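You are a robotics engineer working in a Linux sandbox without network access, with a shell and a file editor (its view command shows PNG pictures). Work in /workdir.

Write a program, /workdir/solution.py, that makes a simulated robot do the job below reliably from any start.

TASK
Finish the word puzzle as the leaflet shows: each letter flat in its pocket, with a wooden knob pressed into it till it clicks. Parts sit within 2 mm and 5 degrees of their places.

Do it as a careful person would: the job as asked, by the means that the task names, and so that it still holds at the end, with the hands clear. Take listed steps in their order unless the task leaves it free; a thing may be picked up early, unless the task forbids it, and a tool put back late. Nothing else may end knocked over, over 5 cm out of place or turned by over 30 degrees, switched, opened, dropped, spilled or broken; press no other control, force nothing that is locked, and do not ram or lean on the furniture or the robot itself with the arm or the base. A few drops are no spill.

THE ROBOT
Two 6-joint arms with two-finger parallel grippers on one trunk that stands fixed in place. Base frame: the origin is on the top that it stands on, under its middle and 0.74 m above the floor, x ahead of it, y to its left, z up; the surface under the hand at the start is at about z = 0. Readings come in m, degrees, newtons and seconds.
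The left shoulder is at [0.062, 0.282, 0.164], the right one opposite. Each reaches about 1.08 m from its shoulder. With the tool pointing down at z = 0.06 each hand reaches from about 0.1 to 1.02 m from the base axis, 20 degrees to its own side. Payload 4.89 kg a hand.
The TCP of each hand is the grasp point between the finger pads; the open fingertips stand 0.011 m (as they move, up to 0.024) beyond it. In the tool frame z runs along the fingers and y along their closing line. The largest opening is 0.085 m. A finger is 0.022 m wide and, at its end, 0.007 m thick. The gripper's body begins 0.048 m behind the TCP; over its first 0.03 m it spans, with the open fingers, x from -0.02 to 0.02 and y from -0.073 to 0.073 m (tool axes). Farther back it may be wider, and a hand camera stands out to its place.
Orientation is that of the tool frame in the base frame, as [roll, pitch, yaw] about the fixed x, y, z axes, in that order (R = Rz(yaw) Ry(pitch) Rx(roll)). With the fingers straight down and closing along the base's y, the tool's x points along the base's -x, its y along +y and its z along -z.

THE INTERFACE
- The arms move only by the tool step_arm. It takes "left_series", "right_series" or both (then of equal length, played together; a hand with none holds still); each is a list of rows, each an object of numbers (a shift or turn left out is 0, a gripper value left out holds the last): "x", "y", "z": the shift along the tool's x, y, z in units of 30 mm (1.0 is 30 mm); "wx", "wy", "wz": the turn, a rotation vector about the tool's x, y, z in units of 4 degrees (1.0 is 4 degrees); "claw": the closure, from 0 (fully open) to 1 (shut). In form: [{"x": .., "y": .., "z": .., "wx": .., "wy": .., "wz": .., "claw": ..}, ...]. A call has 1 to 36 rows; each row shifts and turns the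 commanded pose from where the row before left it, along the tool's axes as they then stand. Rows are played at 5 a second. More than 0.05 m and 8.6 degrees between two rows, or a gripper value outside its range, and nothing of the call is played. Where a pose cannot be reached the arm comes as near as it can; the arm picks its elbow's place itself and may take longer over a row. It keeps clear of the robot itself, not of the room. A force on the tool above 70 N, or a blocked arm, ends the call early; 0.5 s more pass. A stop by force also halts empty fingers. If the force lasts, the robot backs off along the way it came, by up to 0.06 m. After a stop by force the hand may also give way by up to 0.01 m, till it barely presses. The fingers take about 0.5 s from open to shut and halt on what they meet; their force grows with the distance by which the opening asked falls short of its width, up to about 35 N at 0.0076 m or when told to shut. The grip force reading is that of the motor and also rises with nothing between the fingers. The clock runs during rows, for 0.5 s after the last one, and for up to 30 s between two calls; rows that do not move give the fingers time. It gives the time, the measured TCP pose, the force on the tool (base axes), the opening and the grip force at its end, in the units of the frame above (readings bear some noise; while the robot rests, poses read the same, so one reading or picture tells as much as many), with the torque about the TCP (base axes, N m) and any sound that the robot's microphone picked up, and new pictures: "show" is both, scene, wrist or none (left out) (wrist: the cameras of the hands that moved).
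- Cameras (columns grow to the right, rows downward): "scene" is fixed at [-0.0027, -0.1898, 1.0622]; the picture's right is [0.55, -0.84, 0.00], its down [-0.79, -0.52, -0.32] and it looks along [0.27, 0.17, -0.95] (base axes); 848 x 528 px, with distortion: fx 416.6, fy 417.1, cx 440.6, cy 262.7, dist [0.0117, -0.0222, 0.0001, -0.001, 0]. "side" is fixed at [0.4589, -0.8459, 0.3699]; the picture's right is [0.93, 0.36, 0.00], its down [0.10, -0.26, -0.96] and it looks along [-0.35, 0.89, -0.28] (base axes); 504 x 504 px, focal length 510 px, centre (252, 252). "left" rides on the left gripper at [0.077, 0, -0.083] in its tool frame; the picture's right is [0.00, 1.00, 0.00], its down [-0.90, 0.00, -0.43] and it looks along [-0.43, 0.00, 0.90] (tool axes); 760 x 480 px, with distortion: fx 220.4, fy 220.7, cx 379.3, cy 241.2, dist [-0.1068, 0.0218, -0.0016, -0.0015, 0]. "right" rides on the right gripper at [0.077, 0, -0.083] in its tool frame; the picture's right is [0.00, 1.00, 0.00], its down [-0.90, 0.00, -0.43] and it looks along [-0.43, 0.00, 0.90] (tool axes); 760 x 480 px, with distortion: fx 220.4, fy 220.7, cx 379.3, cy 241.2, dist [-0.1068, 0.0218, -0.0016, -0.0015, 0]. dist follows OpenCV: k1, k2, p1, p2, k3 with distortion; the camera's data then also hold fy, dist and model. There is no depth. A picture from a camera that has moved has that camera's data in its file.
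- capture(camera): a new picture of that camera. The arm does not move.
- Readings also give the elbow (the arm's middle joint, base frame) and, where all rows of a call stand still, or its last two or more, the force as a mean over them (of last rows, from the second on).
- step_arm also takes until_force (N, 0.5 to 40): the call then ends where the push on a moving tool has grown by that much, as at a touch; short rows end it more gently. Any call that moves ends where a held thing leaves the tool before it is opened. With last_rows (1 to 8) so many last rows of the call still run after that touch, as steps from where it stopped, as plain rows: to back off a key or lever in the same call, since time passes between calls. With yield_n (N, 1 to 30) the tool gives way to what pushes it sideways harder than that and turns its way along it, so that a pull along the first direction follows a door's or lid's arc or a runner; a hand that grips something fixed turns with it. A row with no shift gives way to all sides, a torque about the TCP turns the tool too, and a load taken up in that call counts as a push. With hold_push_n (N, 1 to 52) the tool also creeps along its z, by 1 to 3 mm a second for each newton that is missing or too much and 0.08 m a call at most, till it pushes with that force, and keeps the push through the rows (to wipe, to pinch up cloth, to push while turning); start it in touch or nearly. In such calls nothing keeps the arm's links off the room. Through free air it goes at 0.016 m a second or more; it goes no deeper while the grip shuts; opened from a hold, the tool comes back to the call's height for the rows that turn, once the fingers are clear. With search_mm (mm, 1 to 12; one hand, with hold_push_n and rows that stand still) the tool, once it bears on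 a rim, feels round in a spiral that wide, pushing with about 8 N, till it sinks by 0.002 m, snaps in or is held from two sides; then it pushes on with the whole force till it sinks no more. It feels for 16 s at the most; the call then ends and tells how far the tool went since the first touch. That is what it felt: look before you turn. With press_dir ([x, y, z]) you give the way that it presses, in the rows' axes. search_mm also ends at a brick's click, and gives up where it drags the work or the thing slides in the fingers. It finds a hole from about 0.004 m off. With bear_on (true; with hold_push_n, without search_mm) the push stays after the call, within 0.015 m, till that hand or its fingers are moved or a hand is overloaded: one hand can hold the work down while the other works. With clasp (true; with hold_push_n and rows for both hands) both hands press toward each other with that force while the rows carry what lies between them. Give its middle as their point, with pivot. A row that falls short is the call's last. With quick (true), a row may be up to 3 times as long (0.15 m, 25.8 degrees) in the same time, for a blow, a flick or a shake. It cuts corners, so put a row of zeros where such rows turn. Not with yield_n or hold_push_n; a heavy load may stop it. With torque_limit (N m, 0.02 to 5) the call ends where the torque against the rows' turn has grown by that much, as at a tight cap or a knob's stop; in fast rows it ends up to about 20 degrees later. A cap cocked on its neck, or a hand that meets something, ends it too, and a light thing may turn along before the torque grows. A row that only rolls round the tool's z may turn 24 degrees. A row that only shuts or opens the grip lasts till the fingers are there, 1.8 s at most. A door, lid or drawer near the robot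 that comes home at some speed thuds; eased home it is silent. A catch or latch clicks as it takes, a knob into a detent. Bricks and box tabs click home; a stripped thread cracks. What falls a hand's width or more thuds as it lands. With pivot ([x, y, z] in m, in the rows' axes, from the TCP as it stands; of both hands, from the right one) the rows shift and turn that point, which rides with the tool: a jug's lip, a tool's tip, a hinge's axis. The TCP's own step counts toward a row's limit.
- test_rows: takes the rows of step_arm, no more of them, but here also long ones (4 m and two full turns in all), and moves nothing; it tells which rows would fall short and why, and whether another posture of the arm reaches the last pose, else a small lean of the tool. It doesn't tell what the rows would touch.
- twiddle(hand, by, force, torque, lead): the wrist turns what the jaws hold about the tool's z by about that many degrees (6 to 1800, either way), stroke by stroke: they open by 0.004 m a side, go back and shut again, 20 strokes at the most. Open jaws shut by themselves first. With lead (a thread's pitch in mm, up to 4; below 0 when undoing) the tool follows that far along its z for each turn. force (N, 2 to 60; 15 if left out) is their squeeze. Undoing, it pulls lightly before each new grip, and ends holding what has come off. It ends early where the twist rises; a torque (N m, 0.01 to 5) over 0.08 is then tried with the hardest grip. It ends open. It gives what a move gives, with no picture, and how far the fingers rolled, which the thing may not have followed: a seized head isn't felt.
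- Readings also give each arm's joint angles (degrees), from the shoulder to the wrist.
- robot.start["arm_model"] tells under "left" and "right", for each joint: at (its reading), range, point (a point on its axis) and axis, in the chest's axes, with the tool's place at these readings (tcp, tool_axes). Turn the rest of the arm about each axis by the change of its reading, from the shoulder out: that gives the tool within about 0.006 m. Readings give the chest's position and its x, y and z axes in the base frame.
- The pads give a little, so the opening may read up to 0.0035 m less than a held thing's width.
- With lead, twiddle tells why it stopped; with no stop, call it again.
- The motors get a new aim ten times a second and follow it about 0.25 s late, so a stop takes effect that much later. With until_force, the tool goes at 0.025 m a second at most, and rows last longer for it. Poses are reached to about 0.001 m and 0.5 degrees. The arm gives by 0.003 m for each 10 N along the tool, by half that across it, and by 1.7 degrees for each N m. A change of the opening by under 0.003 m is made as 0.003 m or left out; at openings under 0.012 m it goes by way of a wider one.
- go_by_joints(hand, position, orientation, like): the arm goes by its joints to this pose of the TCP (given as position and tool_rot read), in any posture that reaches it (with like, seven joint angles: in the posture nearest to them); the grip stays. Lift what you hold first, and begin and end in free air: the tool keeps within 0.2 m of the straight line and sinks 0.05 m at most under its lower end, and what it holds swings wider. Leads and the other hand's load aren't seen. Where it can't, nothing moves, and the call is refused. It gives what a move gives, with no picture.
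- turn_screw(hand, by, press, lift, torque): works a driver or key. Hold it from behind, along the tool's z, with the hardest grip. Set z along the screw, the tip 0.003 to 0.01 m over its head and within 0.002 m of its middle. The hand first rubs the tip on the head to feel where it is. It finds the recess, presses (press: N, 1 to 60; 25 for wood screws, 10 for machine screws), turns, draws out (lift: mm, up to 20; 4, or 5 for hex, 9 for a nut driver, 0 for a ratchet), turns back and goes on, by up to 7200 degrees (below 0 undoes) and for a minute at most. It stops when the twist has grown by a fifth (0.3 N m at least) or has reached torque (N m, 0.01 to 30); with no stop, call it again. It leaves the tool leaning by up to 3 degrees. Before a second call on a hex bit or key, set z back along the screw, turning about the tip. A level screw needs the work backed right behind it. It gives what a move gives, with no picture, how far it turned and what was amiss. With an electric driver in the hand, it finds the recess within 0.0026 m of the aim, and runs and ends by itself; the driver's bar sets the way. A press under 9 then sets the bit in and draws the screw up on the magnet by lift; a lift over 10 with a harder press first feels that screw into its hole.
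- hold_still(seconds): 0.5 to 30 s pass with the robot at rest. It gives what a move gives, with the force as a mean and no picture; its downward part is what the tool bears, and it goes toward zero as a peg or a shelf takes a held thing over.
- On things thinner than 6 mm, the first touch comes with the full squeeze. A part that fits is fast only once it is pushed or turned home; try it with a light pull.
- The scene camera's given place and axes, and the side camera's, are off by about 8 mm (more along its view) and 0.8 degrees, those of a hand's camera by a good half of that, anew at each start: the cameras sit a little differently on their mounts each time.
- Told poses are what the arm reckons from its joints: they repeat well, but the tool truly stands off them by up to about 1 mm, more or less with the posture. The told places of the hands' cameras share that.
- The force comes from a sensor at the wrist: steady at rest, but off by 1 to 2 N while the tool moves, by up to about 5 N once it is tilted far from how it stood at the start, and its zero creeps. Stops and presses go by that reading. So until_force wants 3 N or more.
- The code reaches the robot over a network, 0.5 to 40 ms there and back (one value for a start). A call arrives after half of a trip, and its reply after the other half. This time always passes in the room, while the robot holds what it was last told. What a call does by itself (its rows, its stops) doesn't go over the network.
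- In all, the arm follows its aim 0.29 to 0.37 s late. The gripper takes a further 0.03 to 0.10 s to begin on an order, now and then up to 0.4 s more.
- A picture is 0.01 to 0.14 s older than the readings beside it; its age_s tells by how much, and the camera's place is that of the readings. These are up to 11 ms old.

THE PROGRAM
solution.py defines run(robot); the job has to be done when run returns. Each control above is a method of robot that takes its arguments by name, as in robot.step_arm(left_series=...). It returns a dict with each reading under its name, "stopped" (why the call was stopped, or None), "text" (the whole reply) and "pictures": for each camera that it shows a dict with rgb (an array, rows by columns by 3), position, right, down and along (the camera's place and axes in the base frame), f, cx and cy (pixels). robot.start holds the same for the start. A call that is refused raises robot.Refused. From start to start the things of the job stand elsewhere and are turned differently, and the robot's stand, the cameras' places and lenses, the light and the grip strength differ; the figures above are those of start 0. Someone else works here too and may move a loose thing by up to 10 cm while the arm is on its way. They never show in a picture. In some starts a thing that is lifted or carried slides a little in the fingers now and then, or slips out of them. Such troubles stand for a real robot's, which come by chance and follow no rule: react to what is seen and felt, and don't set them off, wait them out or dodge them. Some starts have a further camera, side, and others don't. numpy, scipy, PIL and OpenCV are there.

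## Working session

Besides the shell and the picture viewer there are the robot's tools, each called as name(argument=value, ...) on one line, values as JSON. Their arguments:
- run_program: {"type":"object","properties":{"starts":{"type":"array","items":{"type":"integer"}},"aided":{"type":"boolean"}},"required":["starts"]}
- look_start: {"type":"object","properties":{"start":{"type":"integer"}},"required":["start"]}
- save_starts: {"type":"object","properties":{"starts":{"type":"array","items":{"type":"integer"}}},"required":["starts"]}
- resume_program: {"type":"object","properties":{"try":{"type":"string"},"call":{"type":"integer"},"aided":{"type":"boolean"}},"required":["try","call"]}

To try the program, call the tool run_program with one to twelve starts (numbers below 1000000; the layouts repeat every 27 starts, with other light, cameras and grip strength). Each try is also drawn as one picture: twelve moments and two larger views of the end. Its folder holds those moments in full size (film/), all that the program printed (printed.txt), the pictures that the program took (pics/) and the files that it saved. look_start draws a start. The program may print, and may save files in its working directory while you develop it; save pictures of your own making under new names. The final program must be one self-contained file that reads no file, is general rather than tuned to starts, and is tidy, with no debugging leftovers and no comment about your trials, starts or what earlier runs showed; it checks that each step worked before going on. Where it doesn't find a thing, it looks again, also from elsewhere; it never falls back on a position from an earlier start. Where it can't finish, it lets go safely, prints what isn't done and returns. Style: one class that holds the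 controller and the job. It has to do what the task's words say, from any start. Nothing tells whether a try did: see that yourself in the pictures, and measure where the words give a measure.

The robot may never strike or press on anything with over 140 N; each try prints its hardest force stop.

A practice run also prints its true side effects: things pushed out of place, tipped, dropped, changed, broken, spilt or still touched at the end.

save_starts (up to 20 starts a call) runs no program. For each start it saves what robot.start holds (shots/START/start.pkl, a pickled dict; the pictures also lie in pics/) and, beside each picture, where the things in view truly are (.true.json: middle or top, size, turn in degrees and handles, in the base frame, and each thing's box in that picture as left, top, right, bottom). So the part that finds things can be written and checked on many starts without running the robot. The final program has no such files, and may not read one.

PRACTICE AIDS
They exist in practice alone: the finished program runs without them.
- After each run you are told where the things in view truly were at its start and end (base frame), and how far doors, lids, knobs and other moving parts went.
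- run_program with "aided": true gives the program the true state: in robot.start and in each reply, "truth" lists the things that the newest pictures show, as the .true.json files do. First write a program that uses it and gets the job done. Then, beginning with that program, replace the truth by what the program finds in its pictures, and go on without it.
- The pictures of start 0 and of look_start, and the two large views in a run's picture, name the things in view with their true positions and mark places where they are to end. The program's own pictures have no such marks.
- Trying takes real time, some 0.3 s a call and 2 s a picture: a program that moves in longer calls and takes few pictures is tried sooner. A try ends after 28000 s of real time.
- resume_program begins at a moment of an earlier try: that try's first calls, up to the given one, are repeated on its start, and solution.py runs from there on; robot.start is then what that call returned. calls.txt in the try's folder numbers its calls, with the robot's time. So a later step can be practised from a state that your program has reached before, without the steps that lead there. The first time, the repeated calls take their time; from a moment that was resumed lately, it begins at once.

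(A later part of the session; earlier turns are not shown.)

```bash
cd /workdir && cat src/d_grips.py src/e_motion.py
```

```text
# ---------------------------------------------------------------- grips and plans

# Where the fingers take a letter: x and y of the middle between them, their closing direction, the width, a cost.
LETTER_GRIPS = {"P": [(14.9, 7.9, 0, 45.3, 0), (20.5, 7.9, 90, 49.25, 1), (3, 0, 90, 65, 2), (0, -26, 0, 15.5, 4)],
                "L": [(0, -3, 0, 15.5, 0), (0, 10, 0, 15.5, 2), (21, -24.75, 90, 15.5, 3), (3, 0, 90, 65, 1)],
                "A": [(3.14, -17.29, -22.84, 53.9, 0), (-3.14, -17.29, 22.84, 53.9, 0), (0, -24.75, 0, 57.2, 3),
                      (10.4, 0, 112.84, 69.2, 2), (-10.4, 0, 67.16, 69.2, 2)],
                "Y": [(0, -17, 0, 15.5, 0), (0, 24.75, 0, 51.2, 3), (8.9, 0, 70.2, 68.1, 2), (-8.9, 0, -70.2, 68.1, 2)]}
# The same along a lying knob, by head, neck or end to end: x, the closing direction against its axis, width, cost.
KNOB_GRIPS = [(0, 90, 15, 0), (0, 70, 15, 2), (0, 110, 15, 2), (0, 50, 15, 4), (0, 130, 15, 4), (12, 90, 12, 2),
              (9, 0, 28.3, 3), (9, 12, 28.3, 5), (9, -12, 28.3, 5)]


def pinches(pose, contact, closing, width, cost, leans, acrosses, depths, least):
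    """Grips on a thing at a pose, the pads' lowest corner going so deep below a point of contact given in its axes.

    The contact lies across from the pads' middle, and at least so far within their edges.
    """
    side, lean, across, depth, spare = grid([-90, 90], leans, np.array(acrosses) * MM, np.array(depths) * MM,
                                            np.array([12, 7, 4]) * MM).T
    point = carried(pose, contact[None] * MM)[0]
    depth = np.minimum(depth, point[2] - MM)
    back = (depth - (PAD_HALF_WIDTH + np.sign(lean) * across) * np.sin(np.radians(np.abs(lean)))) / np.cos(np.radians(lean))
    hold = np.minimum(back, PAD_HALF_WIDTH - np.abs(across))
    tools = tool_frame(point, closing + side, lean) @ frame(vec(-across, 0, back - fingertip(width * MM)))
    cost = cost + np.abs(lean) / 25 + 4 * ramp(hold, 5 * MM, 0) + np.abs(across) / 0.01 + 2 * ramp(spare, 0.012, 0.004)
    grips = Record(tool=tools, held=inverse(tools) @ pose, width=width * MM + 0 * spare, opening=width * MM + spare, cost=cost)
    return chosen(grips, hold >= least * MM)


def chosen(grips, which):
    return Record(**{key: values[which] for key, values in vars(grips).items()})


def joined(sets):
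    return Record(**{key: np.concatenate([vars(grips)[key] for grips in sets]) for key in vars(sets[0])})


def grips_on(thing, for_setting=False):
    """All the ways to take a thing; for setting a knob, only those that leave its peg free to go in."""
    pose = thing.pose
    if thing.name in WORD:
        return joined([pinches(pose, vec(x, y, 9.5), yaw(pose) + closing, width, cost, [0, 15, -15, 30, -30, 42, -42],
                               [0, 4.5, -4.5, 7.5, -7.5], [4.5, 3], 2.5)
                       for x, y, closing, width, cost in LETTER_GRIPS[thing.name]])
    if for_setting:
        grips = pinches(pose, vec(0, 0, 0), yaw(pose) + 90, 15, 0, [38, 45, 52, 58], [-6.4], [6.4], 3.0)
        grips.cost += np.abs(np.degrees(np.arccos(grips.held[:, 2, 0])) - 31) / 5
        return chosen(grips, grips.held[:, 2, 0] > 0.5)
    options = ([0, 20, -20, 40, -40, 52, -52], [0, 4, -4, 7.5, -7.5], [6, 4, 2.5, 1.5, 0.8], 0.7)
    if abs(dip_of(pose)) > 65:
        rolls = [pose @ from_twist(vec(0, 0, 0, roll, 0, 0)) for roll in range(0, 360, 30)]
        x, width = (0, 15) if dip_of(pose) > 0 else (12, 12)
        grips = joined([pinches(roll, vec(x, 0, 0), azimuth_of(roll[:3, 1]), width, 0, *options) for roll in rolls])
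    else:
        grips = joined([pinches(pose, vec(x, 0, 0), yaw(pose) + closing, width, cost, *options)
                        for x, closing, width, cost in KNOB_GRIPS if closing == 90 or abs(dip_of(pose)) < 30])
    return chosen(grips, (frame(0 * UP, 0, LYING_DIP) @ inverse(grips.held))[:, 2, 2] < -0.55)


def tightness(spare):
    return 5 * ramp(spare, 3 * MM, 0)


def free_grips(hand, thing, others, for_setting=False):
    """The grips that a hand can come down to and close, past the other things, cheapest first."""
    grips = grips_on(thing, for_setting)
    grips = chosen(grips, room(hand, grips.tool, grips.width, others, [0.0]) > 0)
    spare = room(hand, grips.tool, grips.opening, others + solids_of(thing))
    grips.cost = grips.cost + tightness(spare) + 1e3 * (spare <= 0)
    return chosen(grips, np.argsort(grips.cost)[:min((spare > 0).sum(), 300)])


def delivery(hand, grips, goals, goal_costs, others):
    """The cheapest (grip, number of a goal) by which a hand can set a thing down at one of these poses, or None."""
    tools = (goals @ inverse(grips.held)[:, None]).reshape(-1, 4, 4)
    grip, goal = np.divmod(np.arange(len(tools)), len(goals))
    cost = grips.cost[grip] + goal_costs[goal] + np.abs(joints_for(hand, tools) - joints_for(hand, grips.tool)[grip]) @ JOINT_COST
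    order = np.argsort(cost)[:np.isfinite(cost).sum()]
    for start in range(0, min(len(order), 6000), 300):
        batch = order[start:start + 300]
        spare = room(hand, shifted(tools[batch], 6 * MM * UP), grips.opening[grip[batch]], others, [0.0, HOVER - 6 * MM])
        if (spare > 0).any():
            cheapest = batch[np.argmin(cost[batch] + tightness(spare) + 1e3 * (spare <= 0))]
            return chosen(grips, grip[cheapest]), goal[cheapest]
    return None


def drag(hand, knob, others):
    """(tool, stroke) by which the shut fingertips, set on a knob's head, roll it toward open table; or None."""
    azimuth, turn, ahead = grid(np.arange(0, 360, 15), [0, 180], np.array([-5.5, -2, 2, 6]) * MM).T
    way, head = heading(azimuth), place(knob.pose)
    tools = tool_frame(head + HEAD_RADIUS * UP - ahead[:, None] * way, azimuth + turn) @ frame(-fingertip(0.0) * UP)
    strokes = 2 * (ahead[:, None] + 0.01) * way
    gain = solid_gap(head + 0.01 * way, others) - solid_gap(head, others) + 0.1 * ahead
    free = np.minimum(room(hand, tools, 0.0, others), room(hand, shifted(tools, strokes), 0.0, others)) > 0
    index = np.argmax(gain + free)
    return (tools[index], strokes[index]) if free[index] and gain[index] > 0 else None


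def spare_places(thing, others):
    """Poses on bare table for a thing to wait at, and their costs."""
    spots = grid(np.arange(0.14, 0.5, 0.03), np.arange(-0.3, 0.31, 0.03), [0])
    rims = spots[:, None] + (0.02 if thing.name == "knob" else 0.04) * heading(np.arange(0, 360, 30)) + 5 * MM * UP
    gaps, way = solid_gap(rims, others).min(1), length(spots - middle(thing))
    costs = way / 0.15 + 6 * ramp(gaps, 0.05, 0.015) + 5 * ramp(spots[:, 0], 0.22, 0.1) + 5 * (way < 0.04)
    some = [i for i in np.argsort(costs) if gaps[i] > 0.015][:12]
    number, angle = grid(some, np.arange(0, 360, 30)).T
    number = number.astype(int)
    if thing.name == "knob":
        return frame(spots[number] + HEAD_RADIUS * UP - 7 * MM * heading(angle), angle, LYING_DIP), costs[number]
    return frame(spots[number], angle) @ frame(-points_of(thing.name).mean(0) * [1, 1, 0]), costs[number]


# ---------------------------------------------------------------- the job

TOUCH = 5.0
PRESS_FORCES = (8, 14, 20, 27, 34, 42, 50)
SQUEEZE = 0.012
MOST_STEPS = 150
MOST_SETBACKS = 12
SEAT = np.array([2.5 * MM, 2.5 * MM, 2 * MM, 2.5, 2.5, 4.0])
SURVEY = [(0.2, -0.17, 0.41, 12), (0.2, 0.08, 0.41, 12), (0.2, 0.31, 0.41, 12),
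          (0.3, 0.31, 0.44, -30), (0.33, 0.08, 0.46, -30), (0.3, -0.17, 0.44, -30)]
BOARD_VIEWS = [(180, 0.06, 0.16, 0), (180, -0.06, 0.16, 0), (90, -0.03, 0.2, 0), (0, 0.0, 0.19, 20), (-60, 0.03, 0.2, 0)]


class WordPuzzle:
    """The controller and the job."""

    def __init__(self, robot):
        self.robot = robot
        self.readings = dict(robot.start)
        self.hand = "right"
        self.aim = {hand: self.tool(hand) for hand in MIRROR}
        self.opening = dict.fromkeys(MIRROR, FULL_OPENING)
        self.cameras = {hand: Record(correction=np.eye(4), white=None, board=None) for hand in MIRROR}
        self.held = None
        self.load = np.empty((0, 3))
        self.furniture = []
        self.flats = {}
        self.knobs = []
        self.fixed = {}
        self.clicked = False
        self.focus = np.zeros(3)
        self.troubles = []
        self.setbacks = 0
        self.random = np.random.default_rng(0)

    # ------------------------------------------------------------ readings and plain moves

    def tool(self, hand=None):
        hand = hand or self.hand
        axes = Rotation.from_euler("xyz", self.readings[f"{hand}_tool_rot"], degrees=True).as_matrix()
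        return from_axes(np.array(self.readings[f"{hand}_position"]), axes[:, 0], axes[:, 2])

    def joints(self, hand=None):
        return np.delete(self.readings[f"{hand or self.hand}_joint angles"], 2)

    def width(self):
        return self.readings[f"{self.hand}_opening"]

    def send(self, rows, **options):
        reply = self.robot.step_arm(**{f"{self.hand}_series": rows}, **options)
        self.readings.update(reply)
        self.clicked |= "snap" in str(reply.get("heard"))
        return reply

    def rows_along(self, path, stride=0.045):
        rows, pose = [], self.aim[self.hand]
        for goal in path:
            twist = to_twist(inverse(pose) @ goal)
            count = int(max(length(twist[:3]) / stride, length(twist[3:]) / 8.2)) + 1
            shift, turn = twist[:3] / count, twist[3:] / count
            for _ in range(count):
                rows.append(dict(zip(("x", "y", "z", "wx", "wy", "wz"), np.r_[shift / 0.03, turn / 4].tolist())))
                shift = Rotation.from_rotvec(-turn, degrees=True).apply(shift)
            pose = goal
        return rows

    def play(self, path, stride=0.045, **options):
        """Runs the tool through poses; tells whether it came to the last one."""
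        rows = self.rows_along(path, stride) + [{}, {}]
        rows[0]["claw"] = 1 - self.opening[self.hand] / FULL_OPENING
        stopped = any(self.send(rows[i:i + 36], **options)["stopped"] for i in range(0, len(rows), 36))
        error = to_twist(inverse(path[-1]) @ self.tool())
        astray = length(error[:3]) / (1.5 * MM) + length(error[3:]) / 2.0
        self.aim[self.hand] = self.tool() if stopped or astray > 1 else path[-1]
        return not stopped and astray < 5

    def settle(self, goal):
        """Takes out what a move left over."""
        for _ in range(3):
            error = to_twist(inverse(goal) @ self.tool())
            if length(error[:3]) < 0.4 * MM and length(error[3:]) < 0.3:
                return
            self.aim[self.hand] = self.tool()
            self.play([goal])

    def set_opening(self, opening):
        self.opening[self.hand] = opening
        self.send([{"claw": 1 - opening / FULL_OPENING}])

    # ------------------------------------------------------------ keeping clear

    def travel_clearance(self, q):
        """Room to spare in postures for moving about, which keeps above all the small things."""
        opening, solids = max(self.opening[self.hand], self.width()), (self.furniture or [UNSURVEYED]) + [TRAVEL_FLOOR]
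        load = solid_gap(carried(arm_chain(self.hand, q).tool, self.load), solids).min(1, initial=1.0) - 2 * MM
        return np.minimum(clearance(self.hand, q, opening, solids, self.joints(OTHER[self.hand])), load)

    def route(self, goal):
        """Tool poses of a free way to a posture: straight by the joints, else over the top, else round about."""
        ends = np.array([self.joints(), goal])
        least = min(self.travel_clearance(ends).min(), 0) - MM
        tools = arm_chain(self.hand, ends).tool
        raised = [joints_for(self.hand, shifted(tools, np.maximum(level - place(tools)[:, 2:], 0) * UP))
                  for level in (0.0, 0.09, 0.13, 0.2, 0.3)]
        raised = [np.where(np.isnan(pair), ends, pair) for pair in raised]
        spread = np.array([25.0, 20.0, 25.0, 25.0, 15.0, 50.0])
        detours = (np.insert(pair, 1, pair.mean(0) + self.random.normal(size=6) * spread * (0.3 + i / 200), 0)
                   for i, pair in zip(range(300), itertools.cycle(raised)))
        for way in itertools.chain(raised, detours):
            way = np.vstack([ends[0], np.clip(way, JOINT_LOW, JOINT_HIGH), ends[1]])
            q = np.concatenate(np.linspace(way[:-1], way[1:], 40, axis=1))
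            tools = arm_chain(self.hand, q).tool
            turns = Rotation.from_matrix(tools[:, :3, :3])
            rows = np.cumsum(np.r_[0, np.maximum(length(np.diff(place(tools), axis=0)) / 0.042,
                                                 np.degrees((turns[:-1].inv() * turns[1:]).magnitude()) / 7.8)])
            marks = np.linspace(0, rows[-1], 2 * int(rows[-1]) + 3)
            q = vec(*(np.interp(marks, rows, column) for column in q.T))
            if self.travel_clearance(q).min() >= least:
                return arm_chain(self.hand, q[2::2]).tool
        return None

    def travel(self, goal):
        """Moves through free air to a posture; tells whether it got there."""
        path = self.route(goal)
        return path is not None and self.play(path)

    def rise(self, level=HOVER):
        """Straight up, till the fingers and what they hold are above the small things."""
        for _ in range(3):
            lift = level - carried(self.tool(), np.r_[finger_points(self.width()), self.load])[:, 2].min()
            if lift < 3 * MM:
                return
            self.play([shifted(self.aim[self.hand], lift * UP)], stride=0.02)

    def lower(self, goal):
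        """Gently down to a pose or to a touch; gives how far above that pose the tool has stopped."""
        last = np.inf
        while True:
            arrived = self.play([goal], stride=0.005, until_force=TOUCH)
            short = place(self.tool())[2] - place(goal)[2]
            if arrived or last - short < MM:
                return short
            last = short

    def park(self):
        if np.abs(self.joints() - PARKED).max() > 5:
            drawn_in = np.r_[min(self.joints()[0], 0.0), DRAWN_IN[1:]]
            if not (self.travel(drawn_in) and self.travel(PARKED)):
                raise RuntimeError(f"the {self.hand} arm cannot get out of the way")

    def take_turn(self, hand):
        """One arm works while the other is parked behind its shoulder."""
        if hand != self.hand:
            self.park()
            self.hand = hand
            if np.abs(self.joints() - PARKED).max() <= 5:
                self.travel(DRAWN_IN)

    def go_to_any(self, tools, cost):
        """Travels to the cheapest of these tool poses that the arm can get to; gives its number, or None."""
        q = joints_for(self.hand, tools)
        cost = cost + np.abs(q - self.joints()) @ JOINT_COST
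        order = np.argsort(cost)[:np.isfinite(cost).sum()]
        batches = (order[start:start + 100] for start in range(0, len(order), 100))
        free = (index for batch in batches for index in batch[self.travel_clearance(q[batch]) > MM])
        return next((index for index in itertools.islice(free, 0, 40, 8) if self.travel(q[index])), None)

    # ------------------------------------------------------------ looking

    def picture(self):
        """A picture without what the hand itself hides."""
        view = make_view(self.robot.capture(camera=self.hand)["pictures"][self.hand], self.camera)
        return cover(view, [carried(self.tool(), piece) for piece in hand_pieces(self.width())])

    def table_view(self, view):
        """A picture just taken, without the robot, the furniture and the knobs that are done."""
        pieces = capsule_pieces(STAND, np.s_[:]) + [piece for body in self.furniture for piece in solid_pieces(body)]
        for hand in MIRROR:
            pieces += capsule_pieces(arm_capsules(hand, self.joints(hand), FULL_OPENING), np.s_[:5])
        return cover(view, pieces + [carried(knob.pose, 1.15 * KNOB_POINTS) for knob in self.fixed.values()])

    def look_at(self, target, height, azimuths=np.arange(0, 360, 15), leans=(0, -20, 20, 40), apart_from=()):
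        """A picture of a point from about that high above it, taken away from earlier views; None if none can be."""
        ring, bearing, lift, azimuth, lean = grid([0.03, 0.07, 0.13, 0.2], np.arange(0, 360, 45), [0, 0.035, 0.09],
                                                  azimuths, leans).T
        eyes = target + ring[:, None] * heading(bearing) + (height + lift)[:, None] * UP
        tools = tool_frame(eyes, azimuth, lean) @ frame(-CAMERA)
        sight = (unit(target - eyes)[:, None] @ tools[:, :3, :3])[:, 0]
        above_fingers = np.degrees(np.arctan2(sight[:, 0], sight[:, 2]))
        usable = (np.abs(above_fingers + 5) < 22) & (np.abs(sight[:, 1]) < 0.55)
        cost = (ring + lift) / 0.03 + np.abs(lean) / 40 + 3 * ramp(above_fingers, 0, 17)
        for body in (STAND, arm_capsules(OTHER[self.hand], self.joints(OTHER[self.hand]), FULL_OPENING)):
            cost += 20 * ramp((segment_gap(eyes[:, None], target, body.a, body.b) - body.radius).min(1), 0.03, 0.0)
        for view in apart_from:
            usable &= length(eyes - place(view.told)) > 0.05
        self.opening[self.hand] = FULL_OPENING
        return None if self.go_to_any(tools[usable], cost[usable]) is None else self.table_view(self.picture())
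```

```bash
cd /workdir && cat src/f_job.py
```

```text
    def close_views(self, target, count=3, height=0.135):
        views = []
        for _ in range(count):
            views += filter(None, [self.look_at(target + self.random.normal(size=3) * 4 * MM, height, apart_from=views)])
        return views

    def wide_views(self, again=False):
        """Pictures of the whole table: from set places at first, from nearer and elsewhere when looking again."""
        if again:
            targets = grid([0.1, 0.36], [-0.2, 0.03, 0.26, 0.47], [0]) + self.random.normal(size=(8, 3)) * [0.03, 0.03, 0]
            return list(filter(None, (self.look_at(target, 0.3) for target in targets)))
        tools = [tool_frame(vec(x, y, z), 180, lean) @ frame(-CAMERA) for x, y, z, lean in SURVEY]
        return [self.table_view(self.picture()) for tool in tools if self.travel(joints_for(self.hand, tool))]

    # ------------------------------------------------------------ knowing what lies where

    @property
    def camera(self):
        return self.cameras[self.hand]

    @property
    def to_do(self):
        return [name for name in WORD if name not in self.fixed]

    def things(self):
        return [*self.flats.values(), *self.knobs, *self.fixed.values()]

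    def level_solids(self, without=None):
        return ([flat_solid(name, self.camera.board) for name in ("board", "base", "stops")]
                + [flat_solid(flat.name, flat.pose) for flat in self.flats.values() if flat is not without])

    def solids(self, without=None):
        knobs = [knob for knob in self.things() if knob.name == "knob" and knob is not without]
        return self.furniture + self.level_solids(without) + [body for knob in knobs for body in solids_of(knob)]

    def board_only(self, view):
        """A view without the parts that hide some of the board."""
        return cover(view, [carried(thing.pose, points_of(thing.name)) for thing in self.things()])

    def calibrate(self, board):
        """Fits the board's pose and the camera's mounting together, to pictures of the board from all round."""
        views = [self.look_at(place(board) + [0, aside, 0], height, azimuth + np.arange(-30, 31, 15), [lean])
                 for azimuth, aside, height, lean in BOARD_VIEWS]
        views = list(filter(None, views))
        views += self.close_views(place(board), len(BOARD_VIEWS) - len(views), 0.18)
        if self.camera.white is None:
            self.camera.white = table_tint(views, plane(place(board), 0.25, 5 * MM))
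        masked, self.camera.correction = [self.board_only(view) for view in views], np.eye(4)
        if not self.flats:
            board = find_flat(masked[:1], SHAPES["board"], place(board), 0.17, 2.5 * MM, 4)[1]
        for count in range(1, len(masked) + 1):
            board = fit(masked[:count], SHAPES["board"], board, FLAT, (8, 5, 3, 2), calibrate=True)
        board = fit(masked, SHAPES["board"], board, FLAT, (2, 1.5, 1.5), calibrate=True)
        self.camera.board = board if agreement(masked, SHAPES["board"], board) > 0.7 else None
        return views

    def survey(self):
        """Finds the board, the furniture and all the parts."""
        table = vec(0.25, 0.1, 0)
        for attempt in range(4):
            views = self.wide_views(again=attempt > 0)
            self.camera.white = table_tint(views, plane(table, (0.25, 0.4), 5 * MM))
            score, board = find_flat(views, SHAPES["board"], table, (0.3, 0.45), 4 * MM, 6)
            near_views = self.calibrate(board) if score > 0.4 else []
            if self.camera.board is not None:
                self.furniture = find_furniture(views, self.camera.board)
                pieces = [piece for body in self.furniture for piece in solid_pieces(body)]
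                self.scan([cover(view, pieces) for view in views + near_views])
                return
        raise RuntimeError("the board is not to be found")

    def scan(self, views):
        """Notes the letters, the block and whatever may be a knob, anywhere on the table."""
        centre = place(self.camera.board) + [0.03, 0, 0]
        for name in (*WORD, "block"):
            if name not in self.flats:
                score, pose = find_flat(views, SHAPES[name], centre, 0.25 if name == "block" else (0.34, 0.52), 3 * MM, 6)
                if score > 0.2:
                    self.flats[name] = part(name, pose)
        for strength, spot in knob_spots(self.knob_views(views), self.level_solids(), centre, (0.34, 0.52), 2 * MM):
            self.suspect_knob(spot, strength)

    def suspect_knob(self, spot, rank):
        if all(length((spot - middle(knob))[:2]) > 0.02 for knob in self.knobs) and self.in_the_open(spot):
            self.knobs.append(part("knob", frame(spot - [7 * MM, 0, 0]), rank))

    def in_the_open(self, point):
        return min(solid_gap(point, self.furniture), (segment_gap(point, point, STAND.a, STAND.b) - STAND.radius).min()) > 0

    def knob_views(self, views):
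        return [with_backdrop(view, self.camera.board, self.flats.values()) for view in views]

    def follow_board(self, views):
        """The board has a little play between its stops."""
        self.camera.board = fit([self.board_only(view) for view in views], SHAPES["board"], self.camera.board, BOARD_PLAY)

    def inspect(self, centre):
        """Looks closely at the things round a point; those that are not there any more are forgotten."""
        def near(thing, reach=0.04):
            return length((middle(thing) - centre)[:2]) < reach

        views = self.close_views(centre)
        if not views:
            self.knobs = [knob for knob in self.knobs if not near(knob, 0.01)]
            raise RuntimeError("no picture can be taken of a part")
        if ground(centre[None], self.level_solids()[:3]).any():
            self.follow_board(views)
        flats = [flat for flat in self.flats.values() if near(flat, 0.11) and flat.name not in self.fixed]
        for flat in flats:
            score, pose = find_part(views, flat, self.camera.board, self.level_solids(flat))
            if score > 0.45 and (near(flat) or not flat.seated):
                flat.pose = pose
                flat.fresh, flat.seated = near(flat), self.in_pocket(flat)
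            elif near(flat, 0.02):
                del self.flats[flat.name]
        views = self.knob_views(views)
        standing = [fit_standing_knob(views, flat) for flat in flats if flat.name in WORD and flat.fresh and near(flat)]
        standing = [pose for score, pose in standing if score > 0.6]
        views = [cover(view, [carried(pose, 1.15 * KNOB_POINTS) for pose in standing]) for view in views]
        found = [part("knob", pose) for pose in standing + find_knobs(views, self.level_solids(), centre, 0.065)
                 if self.in_the_open(place(pose))]
        for knob in found:
            knob.fresh = near(knob)
        self.knobs = found + [knob for knob in self.knobs if not near(knob, 0.04)
                              and all(length(middle(knob) - middle(new)) > 0.015 for new in found)]

    def in_pocket(self, flat):
        return flat.name in WORD and (np.abs(to_twist(inverse(self.camera.board @ POCKET[flat.name]) @ flat.pose)) < SEAT).all()

    def perched(self, knob):
        """Whether a knob lies on the board or on another thing, and not on the table alone."""
        under = ground(carried(knob.pose, vec([0, 9, 20], 0, 0) * MM), self.level_solids(), MM)
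        return under.max() > 0 or (knob.rank == 1 and abs(dip_of(knob.pose) - LYING_DIP) > 9)

    # ------------------------------------------------------------ planning

    def homes(self, thing):
        """The poses in which a thing is to end; a knob's peg is at the mouth of the next hole."""
        if thing.name in WORD:
            return (self.camera.board @ POCKET[thing.name])[None]
        letter = self.flats.get(self.to_do[0])
        pose = letter.pose if letter and letter.seated else self.camera.board @ POCKET[self.to_do[0]]
        return frame(hole_of(part(self.to_do[0], pose)) + PEG_TIP * UP, np.arange(0, 360, 15), 90)

    def varied_grips(self, hand, thing, others, for_setting=False):
        """The free grips on a thing; the more setbacks there have been, the less the cheapest one is preferred."""
        grips = free_grips(hand, thing, others, for_setting)
        return altered(grips, cost=grips.cost + self.random.random(len(grips.cost)) * 2.5 * max(self.setbacks - 1, 0))

    def way_home(self, thing, others):
        """(grip, goal) by which the right hand can bring a thing straight to its place, or None."""
        goals = self.homes(thing)
        costs = self.random.random(len(goals)) * self.setbacks
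        way = delivery("right", self.varied_grips("right", thing, others, for_setting=True), goals, costs, others)
        return way and (way[0], goals[way[1]])

    def way_aside(self, hand, thing, others):
        """(grip, goal) by which a hand can lay a thing on bare table, best where it has a way home from; or None."""
        grips = self.varied_grips(hand, thing, others)
        goals, costs = spare_places(thing, others)
        first = way = delivery(hand, grips, goals, costs, others)
        for _ in range(30):
            if way is None or self.way_home(altered(thing, pose=goals[way[1]]), others):
                break
            costs[(np.abs(wrap(yaw(goals) - yaw(goals[way[1]]))) < 1) & (length(place(goals) - place(goals[way[1]])) < 0.1)] = np.nan
            way = delivery(hand, grips, goals, costs, others)
        way = way or first
        return way and (way[0], goals[way[1]])

    # ------------------------------------------------------------ handling

    def hover_over(self, tool):
        if not self.travel(joints_for(self.hand, shifted(tool, HOVER * UP))):
            raise RuntimeError("the arm did not get where it was going")

    def approach(self, tool, height):
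        """Down to a little over a pose, and exactly there."""
        over = shifted(tool, height * UP)
        if not self.play([over], stride=0.012, until_force=3 * TOUCH):
            raise RuntimeError("the hand was held up on its way down")
        self.settle(over)

    def come_down_to(self, thing, tool, opening):
        """Checks from above that a thing is still there and brings the tool near; gives the tool pose as it has to be."""
        for other in self.things():
            other.fresh = False
        self.opening[self.hand] = opening
        self.hover_over(tool)
        views, shape = self.knob_views([self.table_view(self.picture())]), SHAPES[thing.name]
        pose = fit(views, shape, thing.pose, NEAR_LYING if thing.name == "knob" else NEAR_FLAT, (3, 2, 1.5))
        shift = (middle(altered(thing, pose=pose)) - middle(thing)) * [1, 1, 0]
        if agreement(views, shape, pose) < 0.45 or length(shift) > 3 * MM or length(to_twist(inverse(pose) @ thing.pose)[3:]) > 8:
            raise RuntimeError("a part is not where it was")
        thing.pose = shifted(thing.pose, shift)
        self.approach(shifted(tool, shift), 0.02)
        return shifted(tool, shift)

    def take(self, thing, grip):
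        """Grips a thing and lifts it."""
        short = self.lower(self.come_down_to(thing, grip.tool, grip.opening))
        if short > 2.5 * MM:
            raise RuntimeError("the fingers came down on something")
        if self.readings["stopped"]:
            self.play([shifted(self.tool(), 0.8 * MM * UP)])
        self.set_opening(grip.width - SQUEEZE if grip.width > 2 * SQUEEZE else 0.0)
        self.held = Record(thing=thing, grip=grip, source=self.tool(), pose=inverse(self.tool()) @ thing.pose)
        self.held.pose[1, 3] = grip.held[1, 3]
        self.load, self.clicked = carried(self.held.pose, points_of(thing.name)), False
        if abs(self.width() - grip.width) > 4.5 * MM:
            raise RuntimeError("the grip is not the one planned")
        self.rise()
        self.check_grip()

    def gripping(self):
        return self.width() > self.opening[self.hand] + 5 * MM

    def check_grip(self):
        if not self.gripping():
            raise RuntimeError("a part has slipped out")

    def roll_clear(self, knob, tool, stroke):
        """Rolls a knob a little way under the shut fingertips, away from what it lies against."""
        if not MM < self.lower(shifted(self.come_down_to(knob, tool, 0.0), -3 * MM * UP)) < 5 * MM:
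            raise RuntimeError("the fingers did not come down on the knob")
        pressing = shifted(self.tool(), -1.2 * MM * UP)
        self.play([pressing, shifted(pressing, stroke)], stride=0.002)
        knob.pose = shifted(knob.pose, stroke / 2)
        self.rise()

    def look_in_hand(self):
        """Measures how the held thing sits in the fingers; gives the picture."""
        self.check_grip()
        held, view = self.held, self.picture()
        views = [with_backdrop(view, self.camera.board, [flat for flat in self.flats.values() if flat is not held.thing])]
        shape, freedom = SHAPES[held.thing.name], HELD_KNOB if held.thing.name == "knob" else HELD_LETTER
        near = fit(views, shape, self.tool() @ held.pose, freedom, (3, 2, 1.5, 1.5))
        far = fit(views, shape, self.tool() @ held.pose, 6 * freedom, (8, 6, 4, 3, 2, 1.5, 1.5))
        score, held.thing.pose = best([(agreement(views, shape, near), near), (agreement(views, shape, far) - 0.08, far)])
        held.pose = inverse(self.tool()) @ held.thing.pose
        if score < 0.35:
            raise RuntimeError("a part has shifted in the fingers")
        return view

    def let_go(self):
        thing = self.held.thing
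        thing.pose = self.tool() @ self.held.pose
        thing.pose = shifted(thing.pose, min(0.04 - middle(thing)[2], 0.0) * UP)
        self.set_opening(min(max(self.held.grip.opening, self.width() + 4 * MM), FULL_OPENING))
        self.held, self.load = None, np.empty((0, 3))
        self.rise()

    def set_down(self, tool):
        self.hover_over(tool)
        self.lower(shifted(tool, -4 * MM * UP))
        self.let_go()
        self.setbacks = 0

    def aim_home(self, goal):
        """The tool pose that brings the held thing to a pose given in the board's axes, measured from right above."""
        self.hover_over(self.camera.board @ goal @ inverse(self.held.pose))
        self.follow_board([self.table_view(self.look_in_hand())])
        tool = self.camera.board @ goal @ inverse(self.held.pose)
        if room(self.hand, shifted(tool, 6 * MM * UP)[None], self.held.grip.opening, self.solids(self.held.thing))[0] < -2 * MM:
            raise RuntimeError("a part sits badly in the fingers")
        return tool

    def lay_in(self, letter):
        """Lowers the held letter into its pocket, and lets go only if it has gone in."""
        for x, y in ((0, 0), (0, 0), (1, 0), (-1, 0), (0, 1), (0, -1)):
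            tool = self.aim_home(POCKET[letter.name] @ frame(vec(x, y, 0) * MM))
            self.approach(tool, 0.011)
            if self.lower(shifted(tool, -2 * MM * UP)) < 5.7 * MM:
                return self.let_go()
            self.rise()
        self.suspect_knob(middle(part(letter.name, self.camera.board @ POCKET[letter.name])), 0.5)
        raise RuntimeError(f"the {letter.name} does not go into its pocket")

    def stand_in(self, letter, goal):
        """Feels for the hole with the held knob's peg, which goes deeper there than beside it, and leaves it standing."""
        tool = self.aim_home(inverse(self.camera.board) @ goal)
        letter.seated = False
        beside = shifted(tool, 6.5 * MM * letter.pose[:3, 1])
        self.approach(beside, 6 * MM)
        level = self.lower(shifted(beside, -5 * MM * UP)) - 5 * MM
        if abs(level) > 4 * MM:
            raise RuntimeError(f"the peg does not touch the {letter.name} where it should")
        for offset in np.r_[[0 * UP], 3.3 * MM * heading(yaw(tool) + np.array([0, 180, 60, 240, 120, 300]))]:
            self.check_grip()
            over = shifted(tool, offset + (level + 2.5 * MM) * UP)
            self.play([shifted(self.tool(), 2.5 * MM * UP), over])
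            self.settle(over)
            if self.lower(shifted(over, -7.5 * MM * UP)) < 4.1 * MM:
                self.send([{}] * 5, hold_push_n=8, press_dir=(-self.tool()[2, :3]).tolist())
                self.aim[self.hand] = self.tool()
                return self.let_go()
        raise RuntimeError(f"the peg does not find the hole of the {letter.name}")

    def press(self, knob, letter):
        """Presses a standing knob home with the shut fingertips, which draw its head over the hole as they do so."""
        hole = hole_of(letter)
        tools = tool_frame(vec(*place(knob.pose)[:2], hole[2] + PEG_ROOT + HEAD_TOP), np.arange(0, 360, 15))
        tools = tools @ frame(-fingertip(0.0) * UP)
        tools = tools[room(self.hand, tools, 0.0, self.solids(knob)) > 0]
        self.opening[self.hand], knob.fresh = 0.0, False
        number = self.go_to_any(shifted(tools, HOVER * UP), np.zeros(len(tools)))
        if number is None:
            raise RuntimeError("there is no room to press a knob")
        deepest = shifted(tools[number], -3 * MM * UP)
        self.approach(tools[number], 0.011)
        if self.lower(deepest) < MM:
            raise RuntimeError(f"there is no knob in the {letter.name}")
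        for force in PRESS_FORCES:
            x, y, _ = ((hole - place(self.tool())) * [1, 1, 0]) @ self.tool()[:3, :3] / 0.03 / 3
            if self.send([{"x": x, "y": y}] * 3 + [{}] * 4, hold_push_n=force)["stopped"] or self.clicked:
                break
        self.aim[self.hand] = self.tool()
        self.play([shifted(self.tool(), (force * 0.3 + 4) * MM * UP)])
        proud = self.lower(shifted(self.tool(), (place(deepest) - place(self.tool()))[2] * UP)) - 3 * MM
        self.rise()
        if proud > (2.5 if self.clicked else 1.2) * MM:
            raise RuntimeError(f"the knob does not go home in the {letter.name}")
        self.knobs = [other for other in self.knobs if other is not knob]
        self.fixed[letter.name] = altered(knob, pose=frame(hole + PEG_ROOT * UP, 0, 90))
        self.setbacks = 0

    # ------------------------------------------------------------ the job

    def put_aside(self, thing):
        """Lays a thing on bare table; where the hand cannot take it, sees to it that it can be taken."""
        others = self.solids(thing)
        way = self.way_aside(self.hand, thing, others)
        rolling = thing.name == "knob" and not self.perched(thing) and drag(self.hand, thing, others)
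        if rolling and (way is None or way[0].cost > 8 or self.setbacks % 4 == 3) and solid_gap(place(thing.pose), others) < 0.025:
            return self.roll_clear(thing, *rolling)
        if way:
            self.take(thing, way[0])
            return self.set_down(way[1] @ inverse(way[0].held))
        if self.hand == "right" and self.way_aside("left", thing, others):
            return self.hand_over(thing)
        loose = [other for other in [*self.knobs, *self.flats.values()] if other is not thing and other.name != "block"
                 and other.rank == 1 and not other.seated and length(middle(other) - middle(thing)) < 0.08]
        for other in sorted(loose, key=lambda other: length(middle(other) - middle(thing))):
            if self.way_aside(self.hand, other, self.solids(other)):
                return self.put_aside(other)
        thing.fresh = False
        raise RuntimeError("no grip can be had on a part")

    def hand_over(self, thing):
        """Has the left hand bring a thing to where the right one can take it."""
        board, centre = self.camera.board, middle(thing)
        self.take_turn("left")
        if self.camera.board is None:
            self.calibrate(board)
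        if self.camera.board is None:
            raise RuntimeError("the left camera does not make out the board")
        thing.fresh = False
        self.inspect(centre)
        alike = [other for other in self.things() if other.name == thing.name and other.fresh]
        if alike:
            self.put_aside(min(alike, key=lambda other: length(middle(other) - centre)))

    def next_thing(self, letter):
        """What has to be dealt with next for a letter to lie in its pocket with a knob in it; None if it is lost."""
        def promise(knob):
            trouble = sum(length(middle(knob) - spot) < 0.02 for spot in self.troubles)
            return knob.rank + 9 * stands_in(knob, letter) + (length(middle(knob) - middle(letter)) < 0.05) - 0.3 * trouble

        if letter.seated:
            return max(self.knobs, default=None, key=lambda knob: promise(knob) + 0.5 * knob.fresh)
        pocket = middle(part(letter.name, self.camera.board @ POCKET[letter.name]))
        in_the_way = [knob for knob in self.knobs if self.perched(knob) and not stands_in(knob, letter) and promise(knob) > -0.3
                      and min(length(middle(knob) - middle(letter)) + 0.04, length(middle(knob) - pocket)) < 0.1]
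        return letter if not letter.fresh and self.in_pocket(letter) else (in_the_way + [letter])[0]

    def step(self, name):
        """Takes one step toward a letter's lying in its pocket with a knob pressed into it."""
        self.take_turn("right")
        letter = self.flats.get(name)
        thing = letter and self.next_thing(letter)
        if thing is None:
            return self.scan(self.wide_views(again=True))
        self.focus = middle(thing)
        if not thing.fresh:
            return self.inspect(self.focus)
        if thing.name == "knob" and stands_in(thing, letter):
            return self.press(thing, letter)
        ready = thing is letter or (letter.seated and not self.perched(thing))
        way = ready and self.setbacks % 4 != 3 and self.way_home(thing, self.solids(thing))
        if not way:
            return self.put_aside(thing)
        self.take(thing, way[0])
        return self.lay_in(letter) if thing is letter else self.stand_in(letter, way[1])

    def look_over(self):
        """Checks that the finished letters still lie in their pockets; those that don't are to be done again."""
        views = self.close_views(place(self.camera.board), height=0.19)
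        for name in WORD:
            pose = fit(views, SHAPES[name], self.camera.board @ POCKET[name], NEAR_FLAT)
            if agreement(views, SHAPES[name], pose) < 0.6:
                self.knobs.append(self.fixed.pop(name))
                self.flats[name].seated = False

    def recover(self):
        """After a setback: puts back what the hand holds, and clears the hand from the table."""
        self.setbacks += 1
        self.troubles.append(self.focus)
        if self.held is not None:
            self.send([{}] * 2)
            source = self.held.source
            if self.gripping() and length(place(self.tool()) - place(source)) > 3 * MM:
                self.rise()
                self.travel(joints_for(self.hand, shifted(source, HOVER * UP)))
                self.lower(shifted(self.tool(), (place(source) - place(self.tool()))[2] * UP))
            self.let_go()
        self.rise()

    def work(self):
        for hand in MIRROR:
            self.hand = hand
            self.rise(0.33)
            if hand == "right":
                self.travel(DRAWN_IN)
        self.take_turn("right")
        self.survey()
        for _ in range(MOST_STEPS):
            name = self.to_do[0]
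            try:
                self.step(name)
            except RuntimeError as setback:
                print(f"Setback at the {name}: {setback}.")
                self.recover()
            if not self.to_do:
                self.look_over()
            if not self.to_do:
                return
            if self.setbacks > MOST_SETBACKS:
                break
        raise RuntimeError("there were too many setbacks")

    def run(self):
        try:
            self.work()
        except (RuntimeError, self.robot.Refused) as trouble:
            self.recover()
            print(f"Not finished, as {trouble}. Still to do: {', '.join(self.to_do)}.")
        self.rise(0.15)


def run(robot):
    WordPuzzle(robot).run()
```

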